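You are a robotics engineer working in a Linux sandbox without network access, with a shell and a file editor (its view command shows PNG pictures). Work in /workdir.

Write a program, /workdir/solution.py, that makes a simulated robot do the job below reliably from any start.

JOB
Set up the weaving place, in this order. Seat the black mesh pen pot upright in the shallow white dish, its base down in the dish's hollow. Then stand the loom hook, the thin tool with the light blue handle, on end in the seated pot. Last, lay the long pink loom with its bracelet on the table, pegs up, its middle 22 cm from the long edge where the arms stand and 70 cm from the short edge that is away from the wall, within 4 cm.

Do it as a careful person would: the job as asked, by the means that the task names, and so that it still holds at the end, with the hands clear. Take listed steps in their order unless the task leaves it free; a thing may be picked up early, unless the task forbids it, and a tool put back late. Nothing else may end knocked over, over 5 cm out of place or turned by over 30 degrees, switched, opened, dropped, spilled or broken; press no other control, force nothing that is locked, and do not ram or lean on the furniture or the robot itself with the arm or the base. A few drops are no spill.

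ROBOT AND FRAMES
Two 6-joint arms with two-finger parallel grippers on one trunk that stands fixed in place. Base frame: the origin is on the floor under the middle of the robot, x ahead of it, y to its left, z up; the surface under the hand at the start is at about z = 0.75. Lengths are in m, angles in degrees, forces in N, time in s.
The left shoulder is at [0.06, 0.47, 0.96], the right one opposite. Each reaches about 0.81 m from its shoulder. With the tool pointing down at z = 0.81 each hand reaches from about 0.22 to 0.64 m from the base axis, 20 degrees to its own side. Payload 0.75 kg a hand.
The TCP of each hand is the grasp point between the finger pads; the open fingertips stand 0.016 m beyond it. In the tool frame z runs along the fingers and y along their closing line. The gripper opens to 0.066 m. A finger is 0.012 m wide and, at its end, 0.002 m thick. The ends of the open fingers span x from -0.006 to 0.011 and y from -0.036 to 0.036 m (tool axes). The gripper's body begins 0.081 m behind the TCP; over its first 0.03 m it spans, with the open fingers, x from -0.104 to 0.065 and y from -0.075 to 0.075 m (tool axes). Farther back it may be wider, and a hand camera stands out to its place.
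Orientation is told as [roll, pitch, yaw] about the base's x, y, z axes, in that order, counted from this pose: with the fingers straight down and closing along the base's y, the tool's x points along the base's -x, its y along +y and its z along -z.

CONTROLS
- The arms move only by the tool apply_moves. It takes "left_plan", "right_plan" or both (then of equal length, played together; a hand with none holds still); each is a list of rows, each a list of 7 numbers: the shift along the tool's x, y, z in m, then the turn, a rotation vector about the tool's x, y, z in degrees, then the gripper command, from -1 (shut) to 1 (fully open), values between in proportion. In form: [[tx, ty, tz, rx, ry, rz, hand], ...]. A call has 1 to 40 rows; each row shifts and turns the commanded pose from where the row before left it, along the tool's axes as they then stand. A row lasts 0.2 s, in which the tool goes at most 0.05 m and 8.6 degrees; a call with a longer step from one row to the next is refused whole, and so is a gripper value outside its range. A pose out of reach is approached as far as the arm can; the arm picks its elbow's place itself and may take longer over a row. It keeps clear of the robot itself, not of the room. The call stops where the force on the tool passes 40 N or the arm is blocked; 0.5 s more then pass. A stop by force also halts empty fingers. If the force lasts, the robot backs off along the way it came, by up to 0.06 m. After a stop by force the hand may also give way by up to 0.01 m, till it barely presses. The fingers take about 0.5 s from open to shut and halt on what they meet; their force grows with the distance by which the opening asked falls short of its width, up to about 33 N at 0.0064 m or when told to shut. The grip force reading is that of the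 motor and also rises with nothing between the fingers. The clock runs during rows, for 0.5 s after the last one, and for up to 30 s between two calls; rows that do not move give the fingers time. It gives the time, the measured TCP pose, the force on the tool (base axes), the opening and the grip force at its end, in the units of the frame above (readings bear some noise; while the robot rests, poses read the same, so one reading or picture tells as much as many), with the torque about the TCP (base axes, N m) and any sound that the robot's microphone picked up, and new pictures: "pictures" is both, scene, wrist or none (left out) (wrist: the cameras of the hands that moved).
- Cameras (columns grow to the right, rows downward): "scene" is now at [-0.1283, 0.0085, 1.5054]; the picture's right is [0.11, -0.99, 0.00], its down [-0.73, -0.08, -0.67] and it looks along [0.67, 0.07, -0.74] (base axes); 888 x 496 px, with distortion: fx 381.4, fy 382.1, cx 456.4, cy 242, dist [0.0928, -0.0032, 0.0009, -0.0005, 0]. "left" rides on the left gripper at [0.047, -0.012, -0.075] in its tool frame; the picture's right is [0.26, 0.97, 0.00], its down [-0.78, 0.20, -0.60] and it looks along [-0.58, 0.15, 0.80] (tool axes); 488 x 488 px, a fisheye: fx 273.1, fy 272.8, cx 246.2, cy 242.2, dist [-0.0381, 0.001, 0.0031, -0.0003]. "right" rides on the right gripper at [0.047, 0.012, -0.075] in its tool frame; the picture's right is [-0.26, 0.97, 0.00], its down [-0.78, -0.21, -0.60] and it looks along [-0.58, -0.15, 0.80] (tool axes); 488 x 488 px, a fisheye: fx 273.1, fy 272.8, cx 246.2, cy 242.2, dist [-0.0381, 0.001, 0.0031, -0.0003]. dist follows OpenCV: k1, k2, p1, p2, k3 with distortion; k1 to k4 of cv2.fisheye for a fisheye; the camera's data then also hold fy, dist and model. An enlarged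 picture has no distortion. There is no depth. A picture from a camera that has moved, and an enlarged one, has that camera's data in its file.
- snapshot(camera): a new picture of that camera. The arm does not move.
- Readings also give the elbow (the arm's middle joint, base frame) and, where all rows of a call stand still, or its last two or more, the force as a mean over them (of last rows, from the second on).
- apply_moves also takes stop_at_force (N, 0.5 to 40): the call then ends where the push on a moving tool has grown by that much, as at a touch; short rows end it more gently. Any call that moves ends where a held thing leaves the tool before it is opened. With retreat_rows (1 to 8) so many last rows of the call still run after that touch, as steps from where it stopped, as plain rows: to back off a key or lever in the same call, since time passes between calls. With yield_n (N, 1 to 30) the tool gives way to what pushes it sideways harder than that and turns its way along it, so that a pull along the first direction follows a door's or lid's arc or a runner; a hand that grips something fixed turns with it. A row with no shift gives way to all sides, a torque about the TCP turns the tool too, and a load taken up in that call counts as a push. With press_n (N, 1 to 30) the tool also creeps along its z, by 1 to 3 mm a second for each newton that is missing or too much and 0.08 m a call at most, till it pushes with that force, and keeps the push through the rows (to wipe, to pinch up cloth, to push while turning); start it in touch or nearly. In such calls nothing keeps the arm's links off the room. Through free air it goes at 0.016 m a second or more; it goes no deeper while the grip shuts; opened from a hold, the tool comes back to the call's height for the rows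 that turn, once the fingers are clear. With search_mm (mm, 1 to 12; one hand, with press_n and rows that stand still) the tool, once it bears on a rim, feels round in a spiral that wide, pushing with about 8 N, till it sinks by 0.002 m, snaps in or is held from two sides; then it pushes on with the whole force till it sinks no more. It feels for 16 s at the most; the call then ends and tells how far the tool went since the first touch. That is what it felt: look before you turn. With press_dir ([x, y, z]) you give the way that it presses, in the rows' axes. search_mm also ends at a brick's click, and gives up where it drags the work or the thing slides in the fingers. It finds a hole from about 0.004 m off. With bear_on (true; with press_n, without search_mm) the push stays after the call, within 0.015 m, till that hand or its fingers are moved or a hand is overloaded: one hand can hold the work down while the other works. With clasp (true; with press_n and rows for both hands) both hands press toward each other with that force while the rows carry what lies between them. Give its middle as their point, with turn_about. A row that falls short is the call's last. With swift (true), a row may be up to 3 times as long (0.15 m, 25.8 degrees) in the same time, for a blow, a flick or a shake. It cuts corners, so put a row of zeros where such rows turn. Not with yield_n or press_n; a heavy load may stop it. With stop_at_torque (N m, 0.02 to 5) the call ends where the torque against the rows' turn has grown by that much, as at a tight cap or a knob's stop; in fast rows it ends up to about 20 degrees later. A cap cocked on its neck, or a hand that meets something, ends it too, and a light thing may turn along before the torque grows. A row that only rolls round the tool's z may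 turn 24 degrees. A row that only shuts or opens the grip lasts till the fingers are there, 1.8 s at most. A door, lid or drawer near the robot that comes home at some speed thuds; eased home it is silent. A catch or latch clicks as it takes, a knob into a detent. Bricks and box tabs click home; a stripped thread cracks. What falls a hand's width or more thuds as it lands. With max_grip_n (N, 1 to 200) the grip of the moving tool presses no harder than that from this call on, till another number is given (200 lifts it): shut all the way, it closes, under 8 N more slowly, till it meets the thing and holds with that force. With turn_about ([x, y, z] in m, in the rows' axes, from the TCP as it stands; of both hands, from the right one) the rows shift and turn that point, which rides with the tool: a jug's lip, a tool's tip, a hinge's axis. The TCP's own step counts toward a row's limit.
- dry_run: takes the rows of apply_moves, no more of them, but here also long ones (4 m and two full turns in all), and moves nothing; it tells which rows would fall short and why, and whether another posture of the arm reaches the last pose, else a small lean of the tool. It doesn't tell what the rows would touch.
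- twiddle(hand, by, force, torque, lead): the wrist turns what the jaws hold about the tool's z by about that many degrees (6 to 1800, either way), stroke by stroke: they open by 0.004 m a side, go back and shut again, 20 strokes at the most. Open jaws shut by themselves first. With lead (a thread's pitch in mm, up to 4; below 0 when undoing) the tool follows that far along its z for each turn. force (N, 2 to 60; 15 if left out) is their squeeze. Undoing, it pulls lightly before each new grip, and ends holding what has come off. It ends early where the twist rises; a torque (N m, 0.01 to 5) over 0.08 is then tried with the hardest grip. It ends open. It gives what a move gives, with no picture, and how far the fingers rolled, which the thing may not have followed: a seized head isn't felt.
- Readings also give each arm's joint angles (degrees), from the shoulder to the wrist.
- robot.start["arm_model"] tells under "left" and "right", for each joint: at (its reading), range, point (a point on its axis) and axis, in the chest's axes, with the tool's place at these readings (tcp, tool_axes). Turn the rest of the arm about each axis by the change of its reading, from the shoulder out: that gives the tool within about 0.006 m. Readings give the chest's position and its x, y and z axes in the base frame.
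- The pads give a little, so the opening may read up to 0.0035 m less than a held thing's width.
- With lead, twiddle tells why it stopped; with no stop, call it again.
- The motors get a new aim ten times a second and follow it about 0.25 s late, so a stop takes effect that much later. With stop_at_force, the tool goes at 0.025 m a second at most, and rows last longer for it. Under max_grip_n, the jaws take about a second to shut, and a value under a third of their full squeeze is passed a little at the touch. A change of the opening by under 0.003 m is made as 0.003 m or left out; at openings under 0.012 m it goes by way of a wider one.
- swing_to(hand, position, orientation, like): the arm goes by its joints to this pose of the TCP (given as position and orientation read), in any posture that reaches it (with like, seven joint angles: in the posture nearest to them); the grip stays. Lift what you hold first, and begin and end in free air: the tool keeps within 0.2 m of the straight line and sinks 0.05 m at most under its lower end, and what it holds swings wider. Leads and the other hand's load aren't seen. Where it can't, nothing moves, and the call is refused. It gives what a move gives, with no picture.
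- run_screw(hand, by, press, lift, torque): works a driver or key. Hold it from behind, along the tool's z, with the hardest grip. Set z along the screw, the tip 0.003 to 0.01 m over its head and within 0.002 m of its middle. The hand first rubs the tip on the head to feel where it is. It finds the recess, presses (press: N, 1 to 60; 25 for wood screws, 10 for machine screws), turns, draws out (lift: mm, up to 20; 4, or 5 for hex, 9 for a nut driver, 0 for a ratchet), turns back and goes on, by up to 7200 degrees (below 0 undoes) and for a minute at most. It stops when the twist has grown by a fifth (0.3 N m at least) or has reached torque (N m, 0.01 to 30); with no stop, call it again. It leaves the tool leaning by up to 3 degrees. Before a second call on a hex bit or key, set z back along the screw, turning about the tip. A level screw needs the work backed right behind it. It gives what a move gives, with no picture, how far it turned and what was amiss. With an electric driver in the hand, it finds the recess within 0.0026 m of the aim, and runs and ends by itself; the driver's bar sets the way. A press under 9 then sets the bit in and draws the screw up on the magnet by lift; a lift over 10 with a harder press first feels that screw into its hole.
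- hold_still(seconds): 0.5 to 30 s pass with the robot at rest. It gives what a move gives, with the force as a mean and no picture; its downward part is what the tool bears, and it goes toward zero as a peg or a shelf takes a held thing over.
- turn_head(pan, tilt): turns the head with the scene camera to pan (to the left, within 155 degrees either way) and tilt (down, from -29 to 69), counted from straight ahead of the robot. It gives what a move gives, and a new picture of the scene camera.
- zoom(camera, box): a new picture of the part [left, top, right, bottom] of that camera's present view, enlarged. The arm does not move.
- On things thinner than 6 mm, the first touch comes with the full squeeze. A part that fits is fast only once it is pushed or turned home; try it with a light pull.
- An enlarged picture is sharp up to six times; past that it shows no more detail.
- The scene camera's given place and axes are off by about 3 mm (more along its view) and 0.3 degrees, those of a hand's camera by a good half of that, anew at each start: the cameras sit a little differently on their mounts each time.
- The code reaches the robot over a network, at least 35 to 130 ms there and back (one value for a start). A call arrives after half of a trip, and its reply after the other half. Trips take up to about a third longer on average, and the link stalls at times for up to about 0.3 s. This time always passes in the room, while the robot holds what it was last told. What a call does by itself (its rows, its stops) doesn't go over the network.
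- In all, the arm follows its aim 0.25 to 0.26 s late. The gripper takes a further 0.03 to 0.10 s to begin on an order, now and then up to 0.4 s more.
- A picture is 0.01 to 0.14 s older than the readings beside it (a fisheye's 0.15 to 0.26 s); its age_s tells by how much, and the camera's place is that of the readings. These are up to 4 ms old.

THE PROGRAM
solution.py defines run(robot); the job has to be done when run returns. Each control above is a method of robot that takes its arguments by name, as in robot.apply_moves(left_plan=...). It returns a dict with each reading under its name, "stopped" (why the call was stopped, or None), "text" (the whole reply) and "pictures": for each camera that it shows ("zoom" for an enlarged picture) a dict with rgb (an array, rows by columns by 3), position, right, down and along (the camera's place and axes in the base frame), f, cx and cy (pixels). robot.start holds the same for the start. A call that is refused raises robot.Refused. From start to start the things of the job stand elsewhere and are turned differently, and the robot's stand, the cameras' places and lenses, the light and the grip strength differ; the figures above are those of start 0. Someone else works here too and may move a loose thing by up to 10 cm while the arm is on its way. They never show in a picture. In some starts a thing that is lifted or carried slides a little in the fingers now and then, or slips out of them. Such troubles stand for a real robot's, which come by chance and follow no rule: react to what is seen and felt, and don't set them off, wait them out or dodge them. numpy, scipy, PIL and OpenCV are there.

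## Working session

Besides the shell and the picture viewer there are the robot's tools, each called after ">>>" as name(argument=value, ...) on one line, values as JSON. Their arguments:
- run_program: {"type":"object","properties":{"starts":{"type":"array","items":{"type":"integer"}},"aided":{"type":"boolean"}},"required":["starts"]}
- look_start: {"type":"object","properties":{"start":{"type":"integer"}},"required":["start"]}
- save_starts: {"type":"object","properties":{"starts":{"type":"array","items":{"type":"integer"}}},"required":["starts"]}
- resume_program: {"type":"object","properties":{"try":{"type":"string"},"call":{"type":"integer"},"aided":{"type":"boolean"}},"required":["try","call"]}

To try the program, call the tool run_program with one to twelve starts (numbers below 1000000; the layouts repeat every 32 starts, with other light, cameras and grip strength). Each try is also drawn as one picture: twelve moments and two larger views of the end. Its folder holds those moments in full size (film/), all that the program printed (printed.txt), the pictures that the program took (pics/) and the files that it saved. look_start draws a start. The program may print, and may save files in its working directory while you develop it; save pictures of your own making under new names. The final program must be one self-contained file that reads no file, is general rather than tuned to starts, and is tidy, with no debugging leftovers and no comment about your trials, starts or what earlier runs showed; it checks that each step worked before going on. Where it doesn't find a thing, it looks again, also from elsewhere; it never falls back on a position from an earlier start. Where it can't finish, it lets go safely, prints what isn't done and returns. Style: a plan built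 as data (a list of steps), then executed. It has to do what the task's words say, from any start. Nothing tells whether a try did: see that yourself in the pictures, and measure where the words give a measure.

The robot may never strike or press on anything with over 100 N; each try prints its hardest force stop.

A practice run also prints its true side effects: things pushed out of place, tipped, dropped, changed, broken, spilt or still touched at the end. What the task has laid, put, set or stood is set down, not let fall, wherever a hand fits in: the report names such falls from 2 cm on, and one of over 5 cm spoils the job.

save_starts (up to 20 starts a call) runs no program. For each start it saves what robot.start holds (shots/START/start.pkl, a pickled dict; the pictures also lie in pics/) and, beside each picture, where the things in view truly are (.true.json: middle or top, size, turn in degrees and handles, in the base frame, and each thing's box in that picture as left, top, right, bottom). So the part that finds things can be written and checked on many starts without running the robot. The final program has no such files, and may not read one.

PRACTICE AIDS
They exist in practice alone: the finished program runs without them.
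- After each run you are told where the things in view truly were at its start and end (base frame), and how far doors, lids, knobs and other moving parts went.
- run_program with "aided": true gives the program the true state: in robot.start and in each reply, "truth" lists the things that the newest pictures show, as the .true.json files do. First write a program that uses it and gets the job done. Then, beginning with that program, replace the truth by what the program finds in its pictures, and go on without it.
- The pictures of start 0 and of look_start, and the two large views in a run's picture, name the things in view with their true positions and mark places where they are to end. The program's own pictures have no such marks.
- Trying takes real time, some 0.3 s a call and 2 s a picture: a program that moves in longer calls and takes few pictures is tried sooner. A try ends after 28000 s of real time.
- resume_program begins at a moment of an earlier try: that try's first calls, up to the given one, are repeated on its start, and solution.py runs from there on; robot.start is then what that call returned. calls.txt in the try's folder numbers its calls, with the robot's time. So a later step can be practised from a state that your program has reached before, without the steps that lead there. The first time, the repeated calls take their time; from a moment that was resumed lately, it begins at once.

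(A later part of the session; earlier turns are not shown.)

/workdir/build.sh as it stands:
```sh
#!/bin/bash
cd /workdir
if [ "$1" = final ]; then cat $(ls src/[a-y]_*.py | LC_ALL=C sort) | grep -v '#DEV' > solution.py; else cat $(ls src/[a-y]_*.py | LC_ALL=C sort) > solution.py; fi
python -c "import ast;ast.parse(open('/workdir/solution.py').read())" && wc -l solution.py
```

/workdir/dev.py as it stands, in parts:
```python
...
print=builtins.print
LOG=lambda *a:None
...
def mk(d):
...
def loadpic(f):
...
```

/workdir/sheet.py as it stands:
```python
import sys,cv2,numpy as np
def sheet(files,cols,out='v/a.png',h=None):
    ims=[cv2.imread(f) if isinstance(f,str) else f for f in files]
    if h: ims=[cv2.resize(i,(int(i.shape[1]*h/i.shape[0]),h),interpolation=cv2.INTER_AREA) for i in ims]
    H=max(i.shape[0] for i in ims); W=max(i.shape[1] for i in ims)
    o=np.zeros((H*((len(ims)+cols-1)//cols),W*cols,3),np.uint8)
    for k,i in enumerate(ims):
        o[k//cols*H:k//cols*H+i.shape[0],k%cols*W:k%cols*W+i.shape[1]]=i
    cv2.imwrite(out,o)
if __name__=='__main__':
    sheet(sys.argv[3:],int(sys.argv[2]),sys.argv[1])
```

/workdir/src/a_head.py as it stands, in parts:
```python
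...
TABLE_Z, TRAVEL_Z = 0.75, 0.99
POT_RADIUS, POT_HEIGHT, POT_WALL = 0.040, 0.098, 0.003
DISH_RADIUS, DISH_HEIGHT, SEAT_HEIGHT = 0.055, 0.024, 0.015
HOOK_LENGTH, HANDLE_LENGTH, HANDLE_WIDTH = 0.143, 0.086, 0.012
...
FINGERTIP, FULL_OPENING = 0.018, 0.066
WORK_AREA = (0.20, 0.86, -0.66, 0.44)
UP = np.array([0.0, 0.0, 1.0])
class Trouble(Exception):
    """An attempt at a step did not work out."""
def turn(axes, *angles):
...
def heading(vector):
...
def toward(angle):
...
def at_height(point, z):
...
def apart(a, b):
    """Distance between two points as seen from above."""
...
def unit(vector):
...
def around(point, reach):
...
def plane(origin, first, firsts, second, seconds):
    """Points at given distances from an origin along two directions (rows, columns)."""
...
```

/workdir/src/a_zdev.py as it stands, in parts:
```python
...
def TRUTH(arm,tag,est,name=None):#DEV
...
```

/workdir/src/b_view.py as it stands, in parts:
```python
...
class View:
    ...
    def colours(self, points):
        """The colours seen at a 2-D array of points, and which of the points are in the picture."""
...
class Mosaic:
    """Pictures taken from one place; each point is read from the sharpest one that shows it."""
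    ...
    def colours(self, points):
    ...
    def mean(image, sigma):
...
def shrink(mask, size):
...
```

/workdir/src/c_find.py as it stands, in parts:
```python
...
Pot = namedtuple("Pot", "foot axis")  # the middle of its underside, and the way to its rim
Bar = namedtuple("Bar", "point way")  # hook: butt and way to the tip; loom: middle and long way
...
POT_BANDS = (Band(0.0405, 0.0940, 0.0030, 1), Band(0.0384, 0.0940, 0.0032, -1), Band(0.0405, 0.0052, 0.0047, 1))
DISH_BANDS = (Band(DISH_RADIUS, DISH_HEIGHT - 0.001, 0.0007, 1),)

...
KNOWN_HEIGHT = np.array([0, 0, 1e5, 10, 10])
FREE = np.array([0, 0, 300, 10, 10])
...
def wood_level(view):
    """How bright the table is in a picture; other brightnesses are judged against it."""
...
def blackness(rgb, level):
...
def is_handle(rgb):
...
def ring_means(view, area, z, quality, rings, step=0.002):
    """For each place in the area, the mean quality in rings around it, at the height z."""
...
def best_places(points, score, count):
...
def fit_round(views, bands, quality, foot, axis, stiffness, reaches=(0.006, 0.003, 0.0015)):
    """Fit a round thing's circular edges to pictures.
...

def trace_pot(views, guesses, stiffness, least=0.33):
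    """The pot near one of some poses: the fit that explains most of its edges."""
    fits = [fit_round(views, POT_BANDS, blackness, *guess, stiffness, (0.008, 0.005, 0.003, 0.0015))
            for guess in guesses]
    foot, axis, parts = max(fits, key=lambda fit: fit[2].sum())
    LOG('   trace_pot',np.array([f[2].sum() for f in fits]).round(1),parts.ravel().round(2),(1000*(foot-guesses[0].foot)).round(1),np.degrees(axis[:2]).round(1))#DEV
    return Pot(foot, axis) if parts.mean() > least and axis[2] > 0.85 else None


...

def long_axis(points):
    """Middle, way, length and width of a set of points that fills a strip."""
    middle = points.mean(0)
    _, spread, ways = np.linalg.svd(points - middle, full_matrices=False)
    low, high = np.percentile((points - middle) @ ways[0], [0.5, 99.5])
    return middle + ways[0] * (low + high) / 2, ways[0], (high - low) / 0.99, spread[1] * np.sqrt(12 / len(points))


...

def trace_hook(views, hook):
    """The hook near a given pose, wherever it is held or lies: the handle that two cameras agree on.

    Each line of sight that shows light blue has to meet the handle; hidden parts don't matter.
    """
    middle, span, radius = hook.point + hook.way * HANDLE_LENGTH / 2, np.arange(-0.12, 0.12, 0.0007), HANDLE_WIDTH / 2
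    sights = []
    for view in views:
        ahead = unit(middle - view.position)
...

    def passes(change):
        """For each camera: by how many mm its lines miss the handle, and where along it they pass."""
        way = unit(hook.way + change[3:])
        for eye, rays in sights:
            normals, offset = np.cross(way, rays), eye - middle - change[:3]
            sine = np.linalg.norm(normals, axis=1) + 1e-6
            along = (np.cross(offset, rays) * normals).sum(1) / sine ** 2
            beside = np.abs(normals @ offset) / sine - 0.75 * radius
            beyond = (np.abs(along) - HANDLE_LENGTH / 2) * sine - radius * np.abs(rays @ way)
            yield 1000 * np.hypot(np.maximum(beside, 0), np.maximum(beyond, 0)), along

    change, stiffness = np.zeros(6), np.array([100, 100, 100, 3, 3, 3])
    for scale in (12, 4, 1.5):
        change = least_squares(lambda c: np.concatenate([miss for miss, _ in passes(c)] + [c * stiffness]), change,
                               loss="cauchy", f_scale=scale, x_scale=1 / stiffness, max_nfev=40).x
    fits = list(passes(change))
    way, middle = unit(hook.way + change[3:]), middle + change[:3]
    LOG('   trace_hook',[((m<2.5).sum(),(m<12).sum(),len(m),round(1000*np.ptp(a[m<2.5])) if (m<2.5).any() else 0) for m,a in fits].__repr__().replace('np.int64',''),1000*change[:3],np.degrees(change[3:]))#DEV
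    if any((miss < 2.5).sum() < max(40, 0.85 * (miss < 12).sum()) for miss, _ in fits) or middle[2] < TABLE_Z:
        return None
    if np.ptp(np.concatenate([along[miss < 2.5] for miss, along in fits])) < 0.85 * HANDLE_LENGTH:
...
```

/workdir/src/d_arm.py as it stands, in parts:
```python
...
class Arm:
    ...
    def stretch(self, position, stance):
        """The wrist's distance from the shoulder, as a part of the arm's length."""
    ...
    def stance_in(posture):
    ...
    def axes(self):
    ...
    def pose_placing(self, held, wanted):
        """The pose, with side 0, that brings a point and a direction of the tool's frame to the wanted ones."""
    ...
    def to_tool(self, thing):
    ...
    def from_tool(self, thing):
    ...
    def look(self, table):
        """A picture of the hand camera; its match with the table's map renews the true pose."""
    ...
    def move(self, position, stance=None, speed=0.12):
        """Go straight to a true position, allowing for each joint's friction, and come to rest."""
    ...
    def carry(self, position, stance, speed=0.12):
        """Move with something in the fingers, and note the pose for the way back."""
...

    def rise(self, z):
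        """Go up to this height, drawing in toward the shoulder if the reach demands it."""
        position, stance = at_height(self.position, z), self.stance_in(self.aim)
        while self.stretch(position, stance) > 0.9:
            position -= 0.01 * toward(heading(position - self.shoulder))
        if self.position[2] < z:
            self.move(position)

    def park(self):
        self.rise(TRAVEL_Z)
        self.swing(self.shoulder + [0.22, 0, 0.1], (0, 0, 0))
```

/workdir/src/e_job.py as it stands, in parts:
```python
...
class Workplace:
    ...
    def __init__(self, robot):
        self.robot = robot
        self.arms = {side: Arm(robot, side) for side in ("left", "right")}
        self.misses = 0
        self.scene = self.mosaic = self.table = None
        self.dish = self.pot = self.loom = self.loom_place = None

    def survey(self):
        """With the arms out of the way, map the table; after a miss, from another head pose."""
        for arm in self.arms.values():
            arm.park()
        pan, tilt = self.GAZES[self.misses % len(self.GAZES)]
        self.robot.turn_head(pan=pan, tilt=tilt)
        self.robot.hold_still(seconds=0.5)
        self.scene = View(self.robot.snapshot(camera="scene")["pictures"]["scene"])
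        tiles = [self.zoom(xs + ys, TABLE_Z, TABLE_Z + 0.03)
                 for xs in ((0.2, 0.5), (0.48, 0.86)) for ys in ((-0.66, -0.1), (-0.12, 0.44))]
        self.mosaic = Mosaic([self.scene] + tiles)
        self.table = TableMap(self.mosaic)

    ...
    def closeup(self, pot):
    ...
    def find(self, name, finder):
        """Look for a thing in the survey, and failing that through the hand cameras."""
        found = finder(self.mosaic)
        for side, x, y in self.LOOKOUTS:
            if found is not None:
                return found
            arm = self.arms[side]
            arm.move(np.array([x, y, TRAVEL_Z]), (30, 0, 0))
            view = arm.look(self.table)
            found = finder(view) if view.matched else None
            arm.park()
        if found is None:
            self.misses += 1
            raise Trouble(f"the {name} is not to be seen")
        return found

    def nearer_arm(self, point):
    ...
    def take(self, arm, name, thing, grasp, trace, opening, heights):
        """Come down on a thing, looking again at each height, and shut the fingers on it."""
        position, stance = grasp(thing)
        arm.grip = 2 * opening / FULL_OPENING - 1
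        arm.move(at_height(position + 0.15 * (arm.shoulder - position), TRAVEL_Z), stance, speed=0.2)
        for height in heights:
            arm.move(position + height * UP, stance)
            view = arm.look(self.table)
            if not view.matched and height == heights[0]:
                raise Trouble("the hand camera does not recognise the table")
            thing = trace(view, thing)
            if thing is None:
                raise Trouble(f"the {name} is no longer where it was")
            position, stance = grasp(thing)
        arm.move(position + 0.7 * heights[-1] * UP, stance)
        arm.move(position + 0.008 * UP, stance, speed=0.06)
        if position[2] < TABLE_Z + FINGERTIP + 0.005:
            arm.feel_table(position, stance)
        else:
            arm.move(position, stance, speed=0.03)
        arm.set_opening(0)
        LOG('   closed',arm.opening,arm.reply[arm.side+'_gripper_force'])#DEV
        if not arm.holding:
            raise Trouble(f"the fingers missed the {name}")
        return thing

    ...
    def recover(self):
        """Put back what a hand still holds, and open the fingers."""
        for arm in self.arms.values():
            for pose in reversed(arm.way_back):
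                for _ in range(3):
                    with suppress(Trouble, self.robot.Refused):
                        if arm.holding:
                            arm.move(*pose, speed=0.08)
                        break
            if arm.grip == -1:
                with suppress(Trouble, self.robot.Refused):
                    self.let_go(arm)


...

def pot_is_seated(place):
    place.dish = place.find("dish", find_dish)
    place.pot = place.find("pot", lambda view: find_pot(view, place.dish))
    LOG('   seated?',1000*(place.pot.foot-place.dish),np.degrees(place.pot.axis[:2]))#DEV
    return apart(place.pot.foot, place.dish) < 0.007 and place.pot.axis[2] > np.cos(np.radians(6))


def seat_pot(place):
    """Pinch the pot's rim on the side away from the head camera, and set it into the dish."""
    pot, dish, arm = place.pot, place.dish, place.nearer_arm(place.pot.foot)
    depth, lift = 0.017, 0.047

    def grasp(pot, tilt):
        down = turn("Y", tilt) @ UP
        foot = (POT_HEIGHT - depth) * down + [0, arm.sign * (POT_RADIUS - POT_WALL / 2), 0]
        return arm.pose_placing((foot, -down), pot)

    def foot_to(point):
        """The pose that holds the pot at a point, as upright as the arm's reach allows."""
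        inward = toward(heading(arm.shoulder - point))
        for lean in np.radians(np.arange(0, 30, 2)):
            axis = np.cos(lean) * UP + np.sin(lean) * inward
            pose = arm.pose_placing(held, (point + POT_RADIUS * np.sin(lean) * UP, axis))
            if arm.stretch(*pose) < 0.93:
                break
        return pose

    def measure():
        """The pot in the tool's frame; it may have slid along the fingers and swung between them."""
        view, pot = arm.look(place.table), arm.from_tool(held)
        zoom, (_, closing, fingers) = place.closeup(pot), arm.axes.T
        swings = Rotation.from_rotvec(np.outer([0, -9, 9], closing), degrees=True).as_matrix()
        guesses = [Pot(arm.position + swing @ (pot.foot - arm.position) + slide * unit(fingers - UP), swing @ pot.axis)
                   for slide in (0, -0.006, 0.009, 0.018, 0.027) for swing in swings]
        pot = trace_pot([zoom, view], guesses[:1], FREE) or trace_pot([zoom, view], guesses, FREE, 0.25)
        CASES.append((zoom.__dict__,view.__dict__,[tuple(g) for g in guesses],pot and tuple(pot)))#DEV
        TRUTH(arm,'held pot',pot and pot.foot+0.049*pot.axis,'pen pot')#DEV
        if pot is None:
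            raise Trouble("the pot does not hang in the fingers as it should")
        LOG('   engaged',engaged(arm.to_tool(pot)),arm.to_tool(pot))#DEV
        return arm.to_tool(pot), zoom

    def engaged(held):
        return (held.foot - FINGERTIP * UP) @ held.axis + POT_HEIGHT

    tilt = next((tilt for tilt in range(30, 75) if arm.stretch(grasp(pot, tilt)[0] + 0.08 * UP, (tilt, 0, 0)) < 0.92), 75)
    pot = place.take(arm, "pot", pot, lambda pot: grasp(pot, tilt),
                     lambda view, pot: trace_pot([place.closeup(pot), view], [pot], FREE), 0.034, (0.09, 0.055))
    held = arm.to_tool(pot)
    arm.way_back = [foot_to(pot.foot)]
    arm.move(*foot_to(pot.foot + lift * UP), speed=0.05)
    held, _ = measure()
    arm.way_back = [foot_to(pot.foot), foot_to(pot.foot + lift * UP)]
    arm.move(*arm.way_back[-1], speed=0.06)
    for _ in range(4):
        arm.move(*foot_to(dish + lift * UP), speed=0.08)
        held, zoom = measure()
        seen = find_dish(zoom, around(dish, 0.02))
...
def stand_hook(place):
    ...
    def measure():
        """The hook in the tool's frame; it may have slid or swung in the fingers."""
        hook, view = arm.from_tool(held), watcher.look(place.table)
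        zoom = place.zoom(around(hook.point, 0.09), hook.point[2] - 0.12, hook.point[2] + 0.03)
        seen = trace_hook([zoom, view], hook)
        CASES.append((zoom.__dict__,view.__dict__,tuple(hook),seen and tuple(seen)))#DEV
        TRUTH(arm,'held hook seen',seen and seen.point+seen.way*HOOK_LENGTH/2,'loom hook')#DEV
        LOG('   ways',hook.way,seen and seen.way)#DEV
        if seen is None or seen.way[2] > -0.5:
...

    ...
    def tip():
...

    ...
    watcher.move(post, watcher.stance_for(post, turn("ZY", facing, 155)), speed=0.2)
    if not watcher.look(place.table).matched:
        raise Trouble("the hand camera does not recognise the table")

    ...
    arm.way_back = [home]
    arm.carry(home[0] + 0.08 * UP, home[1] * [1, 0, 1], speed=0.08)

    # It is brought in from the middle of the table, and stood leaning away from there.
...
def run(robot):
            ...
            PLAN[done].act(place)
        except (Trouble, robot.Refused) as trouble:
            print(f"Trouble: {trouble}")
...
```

```bash
cd /workdir && cat > ed.py <<'E'
def sub(f,a,b):
    f='/workdir/src/'+f; s=open(f).read(); assert s.count(a)==1,(s.count(a),a); open(f,'w').write(s.replace(a,b))
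def between(f,a,b,new):
    f='/workdir/src/'+f; s=open(f).read(); assert s.count(a)==1,(s.count(a),a); i=s.index(a); j=s.index(b,i); open(f,'w').write(s[:i]+new+s[j:])
E
cp -r src src_013 && python - <<'E'
from ed import *
between('c_find.py','def trace_pot(','def long_axis(','''def trace_pot(views, guesses, stiffness):
    """The pot near one of some poses: the fit that explains most of its edges."""
    fits = [fit_round(views, POT_BANDS, blackness, *guess, stiffness, (0.008, 0.005, 0.003, 0.0015))
            for guess in guesses]
    foot, axis, parts = max(fits, key=lambda fit: fit[2].sum())
    LOG('   trace_pot',np.array([f[2].mean() for f in fits]).round(2),parts.ravel().round(2),(1000*(foot-guesses[0].foot)).round(1),np.degrees(axis[:2]).round(1))#DEV
    return Pot(foot, axis) if parts.mean() > 0.24 and axis[2] > 0.8 else None


def likeliest_pots(views, feet, axes):
    """Of many poses, the two in which rim and floor are darkest against what lies beside them."""
    angles, east = np.radians(np.arange(0, 360, 12))[:, None], unit(np.cross([0.1, 1, 0], axes))
    out, score = np.cos(angles) * east[:, None] + np.sin(angles) * np.cross(axes, east)[:, None], 0
    for view in views:
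        for radius, height, weight in POT_RINGS:
            rgb, seen = view.colours((feet + height * axes)[:, None] + radius * out)
            score += weight * (blackness(rgb, wood_level(view)) * seen).mean(1)
    return [Pot(feet[k], axes[k]) for k in np.argsort(-score)[:2]]


def trace_held_pot(views, pot, pivot, closing):
    """The pot in the fingers; it may have slid from the given pose and swung about the pivot."""
    forward = unit(np.cross(closing, UP))
    swing, roll, drop, slide = np.mgrid[-30:31:3, -12:13:4, -12:29:4, -12:13:4].reshape(4, -1, 1)
    turns = Rotation.from_rotvec(swing * closing + roll * forward, degrees=True)
    feet = pivot + turns.apply(pot.foot - pivot) + (slide * forward - drop * UP) / 1000
    return trace_pot(views, likeliest_pots(views, feet, turns.apply(pot.axis)), FREE)


def find_pot(view, dish):
    """The pot, if it stands about upright on the table or on the dish."""
    guesses = []
    for area, floor in ((WORK_AREA, TABLE_Z), (around(dish, DISH_RADIUS), TABLE_Z + SEAT_HEIGHT)):
        points, (inside, rim, outside) = ring_means(view, area, floor + POT_HEIGHT - 0.003, blackness,
                                                    ((0.028, 0.033), (0.037, 0.040), (0.044, 0.049)))
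        _, (base, beyond) = ring_means(view, area, floor + 0.004, blackness, ((0.030, 0.038), (0.044, 0.052)))
        score = rim - (inside + outside) / 2 + 0.5 * cv2.dilate(base - beyond, np.ones((9, 9), np.uint8))
        if floor == TABLE_Z:
            score[np.linalg.norm((points - dish)[..., :2], axis=-1) < DISH_RADIUS + POT_RADIUS / 2] = -np.inf
        guesses += [Pot(at_height(place, floor), UP) for place, _ in best_places(points, score, 2)]
    return trace_pot([view], guesses, KNOWN_HEIGHT)


''')
sub('c_find.py','''DISH_BANDS = (''','''POT_RINGS = ((0.0395, 0.094, 1), (0.047, 0.094, -0.6), (0.032, 0.094, -0.4),  # radius, height, weight
             (0.035, 0.004, 0.6), (0.047, 0.004, -0.6))
DISH_BANDS = (''')
between('c_find.py','def trace_hook(','    def passes(change)','''def trace_hook(views, hook, backgrounds=(None, None)):
    """The hook near a given pose, wherever it is held or lies: the handle that two cameras agree on.

    Each line of sight that shows light blue, and did not in the background picture from the same
    place, has to meet the handle; hidden parts don't matter.
    """
    middle, span, radius = hook.point + hook.way * HANDLE_LENGTH / 2, np.arange(-0.12, 0.12, 0.0007), HANDLE_WIDTH / 2
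    sights = []
    for view, background in zip(views, backgrounds):
        ahead = unit(middle - view.position)
        across = unit(np.cross(ahead, [0.01, 0, 1]))
        points = plane(middle, across, span, np.cross(ahead, across), span)
        mask = cv2.morphologyEx(is_handle(view.colours(points)[0]).astype(np.uint8), cv2.MORPH_OPEN, np.ones((6, 6)))
        if background is not None:
            mask &= shrink(~is_handle(background.colours(points)[0]), 7)
        sights.append((view.position, unit(points[::2, ::2][mask[::2, ::2] > 0] - view.position)))

''')
sub('c_find.py','''            yield 1000 * np.hypot(np.maximum(beside, 0), np.maximum(beyond, 0)), along
''','''            nearness = np.linalg.norm(eye - middle) / np.linalg.norm(offset)
            yield 1000 * nearness * np.hypot(np.maximum(beside, 0), np.maximum(beyond, 0)), along
''')
sub('c_find.py','for scale in (12, 4, 1.5):','for scale in (20, 6, 1.5):')
E
cat > t18.py <<'E'
from dev import *
import dev
dev.LOG=lambda *a:print('      ',*a)
for r in sys.argv[1:]:
  P=sorted(glob.glob(f'runs/{r}/pics/*.png')); 
  views=[(os.path.basename(p),p) for p in P]
  def idx(v,tag):
    for i,(n,p) in enumerate(views):
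        if tag in n:
            im=cv2.imread(p)
            if im.shape==v.rgb.shape and np.array_equal(im[:,:,::-1],v.rgb): return i
  for z,w,g,res in pickle.load(open(f'runs/{r}/cases.pkl','rb')):
    if not isinstance(g,tuple): continue
    z,w=mk(z),mk(w); i=idx(w,'left')
    j=max(k for k in range(i) if 'scene' in views[k][0] and all('zoom' in views[k+m][0] for m in (1,2,3,4)))
    M=Mosaic([loadpic(views[j+m][1]) for m in range(5)])
    first=loadpic(next(p for n,p in views[j:] if 'left' in n)); first.position,first.axes=w.position,w.axes
    h=trace_hook([z,w],Bar(*g),[M,first])
    print(r,views[i][0],None if h is None else (h.point,h.way),res)
E
python t18.py 013_start1 013_start6 013_start7 2>&1 | cut -c1-230
```

```text
          trace_hook [((173), (173), 173, 85), ((687), (711), 711, 88)] [-36.927  23.264   0.051] [ 0.354  5.013 -0.059]
013_start1 099_left.png (array([0.302, 0.062, 1.04 ]), array([ 0.165, -0.024, -0.986])) None
          trace_hook [((171), (171), 171, 86), ((674), (688), 688, 89)] [-37.404  22.47    0.163] [-0.571  2.428 -0.244]
013_start1 143_left.png (array([0.304, 0.061, 1.039]), array([ 0.151, -0.064, -0.986])) (array([0.305, 0.063, 1.041]), array([ 0.149, -0.077, -0.986]))
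          trace_hook [((151), (151), 151, 86), ((507), (507), 507, 88)] [-1.616 -1.562 -0.61 ] [ 0.304  1.578 -0.068]
013_start1 148_left.png (array([0.34 , 0.04 , 1.022]), array([ 0.175, -0.077, -0.982])) None
          trace_hook [((165), (165), 165, 86), ((674), (694), 694, 88)] [-37.136  21.624  -1.429] [-0.2    3.221 -0.198]
013_start1 189_left.png (array([0.303, 0.062, 1.04 ]), array([ 0.155, -0.052, -0.986])) None
          trace_hook [((239), (239), 239, 103), ((751), (795), 795, 89)] [-32.053  33.823   1.123] [ 6.156 22.007  6.459]
013_start1 271_left.png (array([0.306, 0.057, 1.039]), array([ 0.285,  0.285, -0.915])) (array([0.306, 0.057, 1.039]), array([ 0.291,  0.285, -0.913]))
          trace_hook [((193), (193), 193, 97), ((515), (517), 517, 90)] [14.751 -5.576  5.905] [ 3.714 -2.309  1.234]
013_start1 276_left.png (array([0.357, 0.032, 1.026]), array([ 0.228, -0.154, -0.962])) None
          trace_hook [((164), (164), 164, 84), ((683), (694), 694, 88)] [-36.864  23.828  -1.643] [ 0.27   5.316 -0.043]
013_start1 318_left.png (array([0.308, 0.059, 1.039]), array([ 0.172, -0.017, -0.985])) None
          trace_hook [((158), (158), 158, 82), ((696), (720), 720, 89)] [-35.464  25.335  -1.592] [1.531 8.591 0.577]
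013_start1 359_left.png (array([0.308, 0.056, 1.037]), array([ 0.186,  0.036, -0.982])) None
          trace_hook [((163), (163), 163, 84), ((696), (721), 721, 88)] [-36.458  25.005  -0.992] [0.999 6.851 0.223]
013_start1 397_left.png (array([0.305, 0.059, 1.038]), array([ 0.183,  0.006, -0.983])) (array([0.306, 0.061, 1.039]), array([ 0.184, -0.005, -0.983]))
          trace_hook [((151), (151), 151, 87), ((507), (507), 507, 87)] [ 1.217 -2.689 -0.532] [1.396 1.917 0.113]
013_start1 402_left.png (array([0.346, 0.033, 1.019]), array([ 0.186, -0.079, -0.979])) None
          trace_hook [((159), (159), 159, 85), ((670), (691), 691, 88)] [-37.653  21.6    -0.161] [-0.117  3.253 -0.202]
013_start1 440_left.png (array([0.305, 0.056, 1.039]), array([ 0.158, -0.056, -0.986])) None
          trace_hook [((172), (172), 172, 85), ((669), (687), 687, 88)] [-36.8    21.753  -2.72 ] [-0.126  4.133 -0.18 ]
013_start1 477_left.png (array([0.306, 0.059, 1.038]), array([ 0.159, -0.039, -0.986])) (array([0.306, 0.06 , 1.04 ]), array([ 0.164, -0.04 , -0.986]))
          trace_hook [((189), (189), 189, 100), ((504), (504), 504, 87)] [ 0.323 -1.501 -1.901] [ 0.34   1.051 -0.033]
013_start1 482_left.png (array([0.345, 0.036, 1.021]), array([ 0.171, -0.088, -0.981])) None
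          trace_hook [((147), (147), 147, 85), ((527), (535), 535, 87)] [ 9.329 -3.142 -1.713] [2.24  4.04  0.245]
013_start6 081_left.png (array([0.397, 0.039, 1.039]), array([ 0.193, -0.048, -0.98 ])) None
          trace_hook [((145), (145), 145, 86), ((519), (528), 528, 87)] [ 8.587 -4.046 -0.793] [ 0.342  1.542 -0.083]
013_start6 125_left.png (array([0.399, 0.041, 1.041]), array([ 0.162, -0.089, -0.983])) None
          trace_hook [((143), (143), 143, 86), ((518), (525), 525, 87)] [ 8.515 -4.043 -1.222] [-0.012  1.433 -0.132]
013_start6 167_left.png (array([0.399, 0.041, 1.041]), array([ 0.157, -0.09 , -0.983])) None
          trace_hook [((159), (159), 159, 85), ((530), (536), 536, 87)] [ 9.139 -3.367  0.176] [2.144 3.578 0.218]
013_start6 224_left.png (array([0.397, 0.038, 1.04 ]), array([ 0.194, -0.057, -0.979])) None
          trace_hook [((238), (238), 238, 107), ((582), (606), 606, 90)] [15.416  8.037  4.994] [11.596 24.96  23.132]
013_start6 264_left.png (array([0.391, 0.03 , 1.036]), array([ 0.477,  0.424, -0.77 ])) None
          trace_hook [((142), (142), 142, 86), ((510), (516), 516, 86)] [ 9.317 -4.689 -3.401] [-0.272  1.144 -0.154]
013_start6 301_left.png (array([0.401, 0.041, 1.039]), array([ 0.152, -0.097, -0.984])) None
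          trace_hook [((150), (150), 150, 86), ((518), (527), 527, 86)] [ 9.378 -4.463 -2.058] [ 0.287  1.293 -0.076]
013_start6 338_left.png (array([0.4  , 0.041, 1.04 ]), array([ 0.158, -0.093, -0.983])) None
          trace_hook [((152), (152), 152, 86), ((509), (514), 514, 86)] [ 8.946 -4.421 -0.531] [ 0.172  0.886 -0.069]
013_start6 374_left.png (array([0.399, 0.041, 1.041]), array([ 0.156, -0.107, -0.982])) None
          trace_hook [((148), (148), 148, 83), ((536), (544), 544, 87)] [ 9.546 -3.112  0.006] [1.777 3.436 0.155]
013_start6 410_left.png (array([0.399, 0.041, 1.042]), array([ 0.187, -0.053, -0.981])) None
          trace_hook [((149), (149), 149, 85), ((511), (515), 515, 86)] [ 9.098 -4.465 -2.13 ] [-0.183  0.783 -0.11 ]
013_start6 446_left.png (array([0.399, 0.041, 1.039]), array([ 0.149, -0.103, -0.983])) None
          trace_hook [((128), (128), 128, 83), ((578), (582), 586, 88)] [-5.657  4.208 -0.664] [0.801 3.945 0.039]
013_start7 100_left.png (array([0.279, 0.043, 1.038]), array([ 0.184, -0.028, -0.982])) (array([0.279, 0.044, 1.039]), array([ 0.19 , -0.034, -0.981]))
          trace_hook [((122), (122), 122, 83), ((523), (529), 538, 86)] [-0.121 -1.284 -3.166] [-0.524  0.181 -0.105]
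013_start7 106_left.png (array([0.286, 0.043, 1.019]), array([ 0.166, -0.087, -0.982])) (array([0.286, 0.044, 1.023]), array([ 0.169, -0.091, -0.981]))
          trace_hook [((99), (99), 99, 86), ((504), (505), 506, 91)] [-1.18  -0.571 -1.422] [0.464 1.074 0.01 ]
013_start7 110_left.png (array([0.293, 0.037, 0.957]), array([ 0.185, -0.071, -0.98 ])) (array([0.295, 0.041, 0.958]), array([ 0.152, -0.142, -0.978]))
```

```bash
cd /workdir && python - <<'E'
from ed import *
between('d_arm.py','    def rise(self, z):','    def park(','''    def drawn_in(self, position, stance):
        """The position, or the nearest one toward the shoulder that the arm reaches with ease."""
        while self.stretch(position, stance) > 0.93:
            position = position + 0.005 * toward(heading(self.shoulder - position))
        return position

''')
sub('d_arm.py','''        self.rise(TRAVEL_Z)
''','''        if self.position[2] < TRAVEL_Z:
            self.move(self.drawn_in(at_height(self.position, TRAVEL_Z), self.stance_in(self.aim)))
''')
between('e_job.py','        position, stance = grasp(thing)\n        arm.grip','        arm.move(position + 0.7','''        position, stance = grasp(thing)
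        arm.grip, steep = 2 * opening / FULL_OPENING - 1, np.minimum(stance, [30, 180, 180])
        arm.move(arm.drawn_in(at_height(position + 0.15 * (arm.shoulder - position), TRAVEL_Z), steep), steep, speed=0.2)
        if not arm.look(self.table).matched:
            raise Trouble("the hand camera does not recognise the table")
        for height in heights:
            position, stance = grasp(thing)
            arm.move(arm.drawn_in(position + height * UP, stance), stance)
            thing = trace(arm.look(self.table), thing)
            if thing is None:
                raise Trouble(f"the {name} is no longer where it was")
        position, stance = grasp(thing)
''')
sub('e_job.py','''        self.misses = 0
''','''        self.setbacks = 0
''')
sub('e_job.py','map the table; after a miss, from another head pose.','map the table; after a setback, from another head pose.')
sub('e_job.py','self.GAZES[self.misses %','self.GAZES[self.setbacks %')
sub('e_job.py','''            self.misses += 1
''','')
sub('e_job.py','''        """Put back what a hand still holds, and open the fingers."""
''','''        """Put back what a hand still holds, and open the fingers."""
        self.setbacks += 1
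''')
between('e_job.py','def pot_is_seated(','    def foot_to(point)','''def pot_is_seated(place):
    place.dish = place.find("dish", find_dish)
    seated = Pot(place.dish + SEAT_HEIGHT * UP, UP)
    place.pot = (trace_pot([place.closeup(seated)], [seated], KNOWN_HEIGHT)
                 or place.find("pot", lambda view: find_pot(view, place.dish)))
    LOG('   seated?',1000*(place.pot.foot-place.dish),np.degrees(place.pot.axis[:2]))#DEV
    TRUTH(place.arms['left'],'pot',place.pot.foot+0.049*place.pot.axis,'pen pot')#DEV
    return apart(place.pot.foot, place.dish) < 0.007 and place.pot.axis[2] > np.cos(np.radians(6))


def seat_pot(place):
    """Pinch the pot's rim from the side, and set the pot into the dish."""
    pot, dish, arm, lift = place.pot, place.dish, place.nearer_arm(place.pot.foot), 0.047

    def grasp(pot, tilt):
        """The flatter the fingers come, the less deep they fit into the round rim."""
        forward, _, down = turn("Y", tilt).T * [[-1], [1], [1]]
        depth = np.interp(tilt, (30, 45, 60), (0.032, 0.020, 0.011))
        rim = FINGERTIP * UP - depth * down - 0.015 * forward + [0, arm.sign * (POT_RADIUS - POT_WALL / 2), 0]
        return arm.pose_placing((rim + POT_HEIGHT * down, -down), pot)

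    def trace(view, pot):
        return trace_pot([place.closeup(pot), view] if view.matched else [view], [pot], FREE)

''')
sub('e_job.py','''            if arm.stretch(*pose) < 0.93:
                break
        return pose
''','''            if arm.stretch(*pose) < 0.94:
                break
        return pose
''')
between('e_job.py','''        """The pot in the tool's frame; it may''','    held = arm.to_tool(pot)\n','''        """The pot in the tool's frame, and the head camera's picture of it."""
        view, expected = arm.look(place.table), arm.from_tool(held)
        zoom = place.closeup(expected)
        pot = trace_held_pot([zoom, view], expected, arm.position, arm.axes[:, 1])
        CASES.append((zoom.__dict__,view.__dict__,[tuple(expected)],pot and tuple(pot)))#DEV
        TRUTH(arm,'held pot',pot and pot.foot+0.049*pot.axis,'pen pot')#DEV
        if pot is None:
            raise Trouble("the pot does not hang in the fingers as it should")
        LOG('   engaged',(lambda h:(h.foot - FINGERTIP * UP) @ h.axis + POT_HEIGHT)(arm.to_tool(pot)),arm.to_tool(pot))#DEV
        return arm.to_tool(pot), zoom

    tilt = next((tilt for tilt in range(30, 64) if arm.stretch(*grasp(pot, tilt)) < 0.93), 64)
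    pot = place.take(arm, "pot", pot, lambda pot: grasp(pot, tilt), trace, 0.034, (0.09, 0.055))
''')
sub('e_job.py','seen = trace_hook([zoom, view], hook)','seen = trace_hook([zoom, view], hook, [place.mosaic, background])')
sub('e_job.py','''    if not watcher.look(place.table).matched:
''','''    background = watcher.look(place.table)
    if not background.matched:
''')
sub('e_job.py','''    arm.carry(home[0] + 0.08 * UP, home[1] * [1, 0, 1], speed=0.08)
''','''    arm.carry(home[0] + 0.03 * UP, home[1], speed=0.08)
    arm.carry(arm.drawn_in(home[0] + 0.16 * UP, home[1]), home[1] * [1, 0, 1])
''')
sub('e_job.py','except (Trouble, robot.Refused) as trouble:','except (Trouble, robot.Refused, ValueError) as trouble:')
E
./build.sh
```

```text
1202 solution.py
```

>>> run_program(starts=[1,6,10,25,15,29], aided=true)

```text
start 1: the simulator could not run this start; take another

start 6: the program crashed; ended at 99 s after 77 calls; force stops 0; side effects: loom hook is still touched; picture: runs/014_start6/film.png
truly, at the start (base frame, m): pen pot middle [0.603, 0.067, 0.799], turned 75.0 degrees; dish top [0.41, 0.025, 0.758], turned -90.0 degrees; loom hook middle [0.39, -0.352, 0.756], turned -90.0 degrees; pot top [0.603, 0.067, 0.754], turned 75.0 degrees; pink peg loom middle [0.42, -0.118, 0.765], turned -27.0 degrees; craft table top [0.63, -0.19, 0.75], turned -90.0 degrees; starburst bracelet middle [0.42, -0.12, 0.774], turned -27.0 degrees; loom band middle [0.471, -0.256, 0.764], turned -101.0 degrees; loom band middle [0.463, -0.26, 0.761], turned -88.0 degrees; loom band middle [0.487, -0.211, 0.756], turned -82.0 degrees; loom band middle [0.496, -0.246, 0.757], turned -81.0 degrees; loom band middle [0.495, -0.25, 0.758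], turned -80.0 degrees; loom band middle [0.467, -0.285, 0.753], turned -80.0 degrees; loom band middle [0.475, -0.292, 0.754], turned -81.0 degrees; letter bead middle [0.467, -0.311, 0.755], turned 54.0 degrees; loom band middle [0.503, -0.283, 0.754], turned -80.0 degrees
truly, at the end (base frame, m): pen pot middle [0.41, 0.025, 0.814], turned 57.0 degrees; dish top [0.411, 0.025, 0.758], turned -90.0 degrees; loom hook middle [0.41, 0.028, 0.969], turned -40.0 degrees; pot top [0.414, 0.025, 0.769], turned 57.0 degrees; pink peg loom middle [0.421, -0.118, 0.765], turned -27.0 degrees; craft table top [0.63, -0.19, 0.75], turned -90.0 degrees; clear key middle [0.486, 0.18, 0.78], slid to -0.0 (shut 0.0, open 0.002); count key middle [0.484, 0.148, 0.78], slid to -0.0 (shut 0.0, open 0.002); band counter middle [0.47, 0.16, 0.764], turned 90.0 degrees; rubber band middle [0.432, 0.213, 0.751]; rubber band middle [0.403, 0.22, 0.751]; teaspoon middle [0.44, 0.255, 0.757], turned -10.0 degrees; rubber band middle [0.401, 0.195, 0.751]; rubber band middle [0.458, 0.212, 0.751]; rubber band middle [0.377, 0.217, 0.751]; rubber band middle [0.403, 0.169, 0.751]
truly, parts that move: count key slides from 0 (shut) to 2 (open) mm: -0 at the start, -0 to -0 on the way, -0 at the end; clear key slides from 0 (shut) to 2 (open) mm: -0 at the start, -0 to -0 on the way, -0 at the end; ink pad lid turns from 0 (shut) to 180 (open) degrees: 180 at the start, 180 to 180 on the way, 180 at the end
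Traceback (most recent call last):
  File "solution.py", line 1196, in run
    PLAN[done].act(place)
    ~~~~~~~~~~~~~~^^^^^^^
  File "solution.py", line 1086, in stand_hook
    pot = trace_pot([place.closeup(pot), view], [pot], KNOWN_HEIGHT, 0.25)
TypeError: trace_pot() takes 3 positional arguments but 4 were given

start 10: the simulator could not run this start; take another

start 25: the simulator could not run this start; take another

start 15: the simulator could not run this start; take another

start 29: the program crashed; ended at 98 s after 77 calls; force stops 0; side effects: loom hook is still touched; picture: runs/014_start29/film.png
truly, at the start (base frame, m): pen pot middle [0.575, 0.002, 0.799], turned -147.0 degrees; dish top [0.36, 0.025, 0.758], turned -90.0 degrees; loom hook middle [0.34, -0.352, 0.756], turned -90.0 degrees; pink peg loom middle [0.37, -0.118, 0.765], turned -27.0 degrees; craft table top [0.58, -0.19, 0.75], turned -90.0 degrees; count key middle [0.434, 0.148, 0.78], slid to -0.0 (shut 0.0, open 0.002); starburst bracelet middle [0.37, -0.12, 0.774], turned -27.0 degrees; rubber band middle [0.325, 0.102, 0.751]; rubber band middle [0.354, 0.102, 0.751]; rubber band middle [0.328, 0.124, 0.751]; rubber band middle [0.354, 0.124, 0.751]; clear key middle [0.436, 0.18, 0.78], slid to -0.0 (shut 0.0, open 0.002); rubber band middle [0.326, 0.147, 0.751]; rubber band middle [0.353, 0.146, 0.751]; bead dish middle [0.36, 0.025, 0.762], turned -90.0 degrees; band counter middle [0.42, 0.16, 0.764], turned 90.0 degrees
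truly, at the end (base frame, m): pen pot middle [0.36, 0.025, 0.814], turned -170.0 degrees; loom hook middle [0.341, 0.038, 0.973], turned -30.0 degrees; pink peg loom middle [0.371, -0.118, 0.765], turned -27.0 degrees; craft table top [0.58, -0.19, 0.75], turned -90.0 degrees; clear key middle [0.436, 0.18, 0.78], slid to -0.0 (shut 0.0, open 0.002); count key middle [0.434, 0.148, 0.78], slid to -0.0 (shut 0.0, open 0.002); band counter middle [0.42, 0.16, 0.764], turned 90.0 degrees; rubber band middle [0.382, 0.213, 0.751]; teaspoon middle [0.39, 0.255, 0.757], turned -10.0 degrees; rubber band middle [0.353, 0.22, 0.751]; rubber band middle [0.408, 0.212, 0.751]; rubber band middle [0.351, 0.195, 0.751]; rubber band middle [0.353, 0.169, 0.751]; rubber band middle [0.327, 0.217, 0.751]; rubber band middle [0.432, 0.211, 0.751]; rubber band middle [0.325, 0.195, 0.751]
truly, parts that move: count key slides from 0 (shut) to 2 (open) mm: -0 at the start, -0 to -0 on the way, -0 at the end; clear key slides from 0 (shut) to 2 (open) mm: -0 at the start, -0 to -0 on the way, -0 at the end; ink pad lid turns from 0 (shut) to 180 (open) degrees: 180 at the start, 180 to 180 on the way, 180 at the end
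Traceback (most recent call last):
  File "solution.py", line 1196, in run
    PLAN[done].act(place)
    ~~~~~~~~~~~~~~^^^^^^^
  File "solution.py", line 1086, in stand_hook
    pot = trace_pot([place.closeup(pot), view], [pot], KNOWN_HEIGHT, 0.25)
TypeError: trace_pot() takes 3 positional arguments but 4 were given
```

```bash
cd /workdir && python - <<'E'
from ed import *
sub('e_job.py','[pot], KNOWN_HEIGHT, 0.25)','[pot], KNOWN_HEIGHT)')
E
./build.sh; python -m pyflakes solution.py 2>&1 | head; python -m pylint --version 2>&1 | head -1; ls runs | grep 014; for d in runs/014*; do echo $d; ls $d; done; df -h /workdir /tmp; free -g; du -sh runs; nproc; cut -c1-200 runs/014_start29/log.txt | head -50
```

```text
1202 solution.py
python3.13: No module named pyflakes
python3.13: No module named pylint
014_start29
014_start6
runs/014_start29
calls.txt
film
film.png
log.txt
pics
printed.txt
solution.py
runs/014_start6
calls.txt
film
film.png
log.txt
pics
printed.txt
solution.py
Filesystem      Size  Used Avail Use% Mounted on
/dev/vda        252G  3.5G   78G   5% /
/dev/vda        252G  3.5G   78G   5% /
               total        used        free      shared  buff/cache   available
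Mem:               3           0           3           0           0           3
Swap:              0           0           0
2.0G	runs
2
   dish fits [np.float64(1.0), np.float64(0.19), np.float64(0.15)]
   trace_pot [0.13] [0.08 0.08 0.24] [-24.6 -11.2  -0. ] [15.2  9.8]
   trace_pot [0.47 0.14 0.13 0.12] [0.44 0.39 0.58] [ 2.4 -1.9 -0. ] [ 0.5 -0.4]
   seated? [214.232 -22.596  -0.   ] [ 0.465 -0.367]
   TRUTH pot est-true [-2.2 -0.2 -0. ] tilt 0 yaw -147.0 [0.75, 0.848]
Going to seat the pen pot in the dish.
   move 13.0 left [0.519 0.096 0.99 ] [30.  0. -0.] err [-1.8  0.9 -0.4] [-0.2 -0.1  0.1] open 0.034
   look left True [0. 0. 0.] [0. 0. 0.]
   move 16.3 left [0.586 0.041 0.93 ] [41.4  0.   6.5] err [-0.9  0.8 -0.9] [-0. -0. -0.] open 0.034
   look left True [0.284 0.258 4.926] [ 2.091 -0.925 -4.309]
   trace_pot [0.48] [0.54 0.6  0.72 0.44 0.5  0.08] [-0.3 -0.6  0.1] [ 0.4 -0.1]
   move 19.2 left [0.592 0.035 0.894] [41.6  0.   5.9] err [-0.3 -0.5 -0.2] [-0.2 -0.2 -0.3] open 0.034
   look left True [0.528 2.173 5.93 ] [ 1.336 -0.921 -4.819]
   trace_pot [0.56] [0.46 0.58 0.79 0.72 0.62 0.18] [ 0.2 -0.1 -0.3] [0.3 0.1]
   move 21.9 left [0.6   0.029 0.878] [41.8  0.   5.8] err [ 0.6 -1.   0.8] [-0.  -0.1 -0.1] open 0.034
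   move 23.5 left [0.6   0.029 0.847] [41.8  0.   5.8] err [ 0.4  0.7 -1.1] [-0.4 -0.1  0.1] open 0.034
   move 24.9 left [0.6   0.029 0.839] [41.8  0.   5.8] err [-0.3 -0.1  0.1] [-0.   0.2 -0.4] open 0.034
   closed 0.007 20.1
   move 28.6 left [0.6   0.029 0.886] [42.   0.   6.5] err [-0.3 -0.1 -2.9] [-0.6 -0.   0.1] open 0.006
   look left True [0.491 2.424 5.511] [ 1.301 -0.985 -4.877]
   trace_pot [0.44 0.41] [0.33 0.4  0.62 0.46 0.4  0.4 ] [-2.7  2.6 -1.6] [0.1 3.5]
   TRUTH held pot est-true [-3.1  0.4 -0.9] tilt 4 yaw -154.0 [0.795, 0.9]
   engaged 0.023 Pot(foot=array([ 0.063, -0.039,  0.06 ]), axis=array([-0.642,  0.051, -0.765]))
   move 32.4 left [0.599 0.024 0.888] [43.3  0.  10.6] err [-0.2  0.5 -2.4] [-0.4 -0.2 -0.1] open 0.006
   move 36.0 left [0.393 0.035 0.885] [39.3  0.  10.9] err [-0.3 -0.9 -2. ] [-0.4 -0.1  0. ] open 0.006
   look left True [0.716 2.225 5.886] [ 1.238 -0.758 -4.909]
   trace_pot [0.34 0.35] [0.33 0.35 0.33 0.43 0.39 0.29] [-5.5  3.6  1.3] [0.  1.5]
   TRUTH held pot est-true [-2.  -0.4  0.3] tilt 2 yaw -169.0 [0.794, 0.895]
   engaged 0.024 Pot(foot=array([ 0.06 , -0.042,  0.061]), axis=array([-0.623,  0.072, -0.779]))
   dish fits [np.float64(0.69)]
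   dish [ 0.142 -0.207  0.   ]
   move 40.0 left [0.393 0.036 0.868] [37.7  0.  12.5] err [-0.6  1.4 -2. ] [-0.6  0.   0.3] open 0.006
   look left True [1.601 2.268 5.72 ] [ 0.588 -1.095 -5.289]
   trace_pot [0.38 0.37] [0.28 0.36 0.35 0.36 0.28 0.64] [-0.7 -1.  -1.1] [ 0.4 -0.6]
   TRUTH held pot est-true [-3.2 -0.8 -0.8] tilt 0 yaw -170.0 [0.777, 0.875]
   engaged 0.023 Pot(foot=array([ 0.06 , -0.043,  0.063]), axis=array([-0.625,  0.074, -0.777]))
   move 44.0 left [0.394 0.037 0.861] [37.8  0.  12.7] err [ 0.1 -0.2 -0.4] [-0.4  0.   0. ] open 0.006
   move 45.4 left [0.394 0.037 0.853] [37.8  0.  12.7] err [ 0.7 -0.6  1.3] [-0.2 -0.  -0. ] open 0.006
   TRUTH pot down est-true [-3.2 -0.7 -1.7] tilt 0 yaw -169.0 [0.766, 0.865]
   move 48.8 left [0.396 0.038 0.909] [37.8  0.  12.7] err [ 0.7 -0.5  0.2] [-0.4  0.4  0.2] open 0.03
   move 50.5 left [0.396 0.037 0.99 ] [37.8  0.  12.7] err [ 0.1 -0.5  1. ] [-0.2  0.1  0.1] open 0.03
   dish fits [np.float64(0.93), np.float64(0.21), np.float64(0.14)]
   trace_pot [0.45] [0.49 0.47 0.39] [-0.4  0.5 -0. ] [-3.  -0.4]
   seated? [-0.416  0.478 15.   ] [-2.968 -0.384]
   TRUTH pot est-true [-4.4 -0.4 -0.1] tilt 3 yaw -170.0 [0.762, 0.866]
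   standing cover 0.0 [ 0.006 -0.     0.004] [ 0.21  -0.007  0.978]
Going to stand the loom hook in the pot.
   hook votes -17.433 -18.936 0.088
   move 62.5 left [0.379 0.214 0.99 ] [ 8.5 22.5 71.9] err [ 0.7 -0.1  1.1] [ 0.1 -0.2  0.4] open 0.066
   look left True [1.812 2.033 5.175] [ 0.639 -1.22  -5.193]
```

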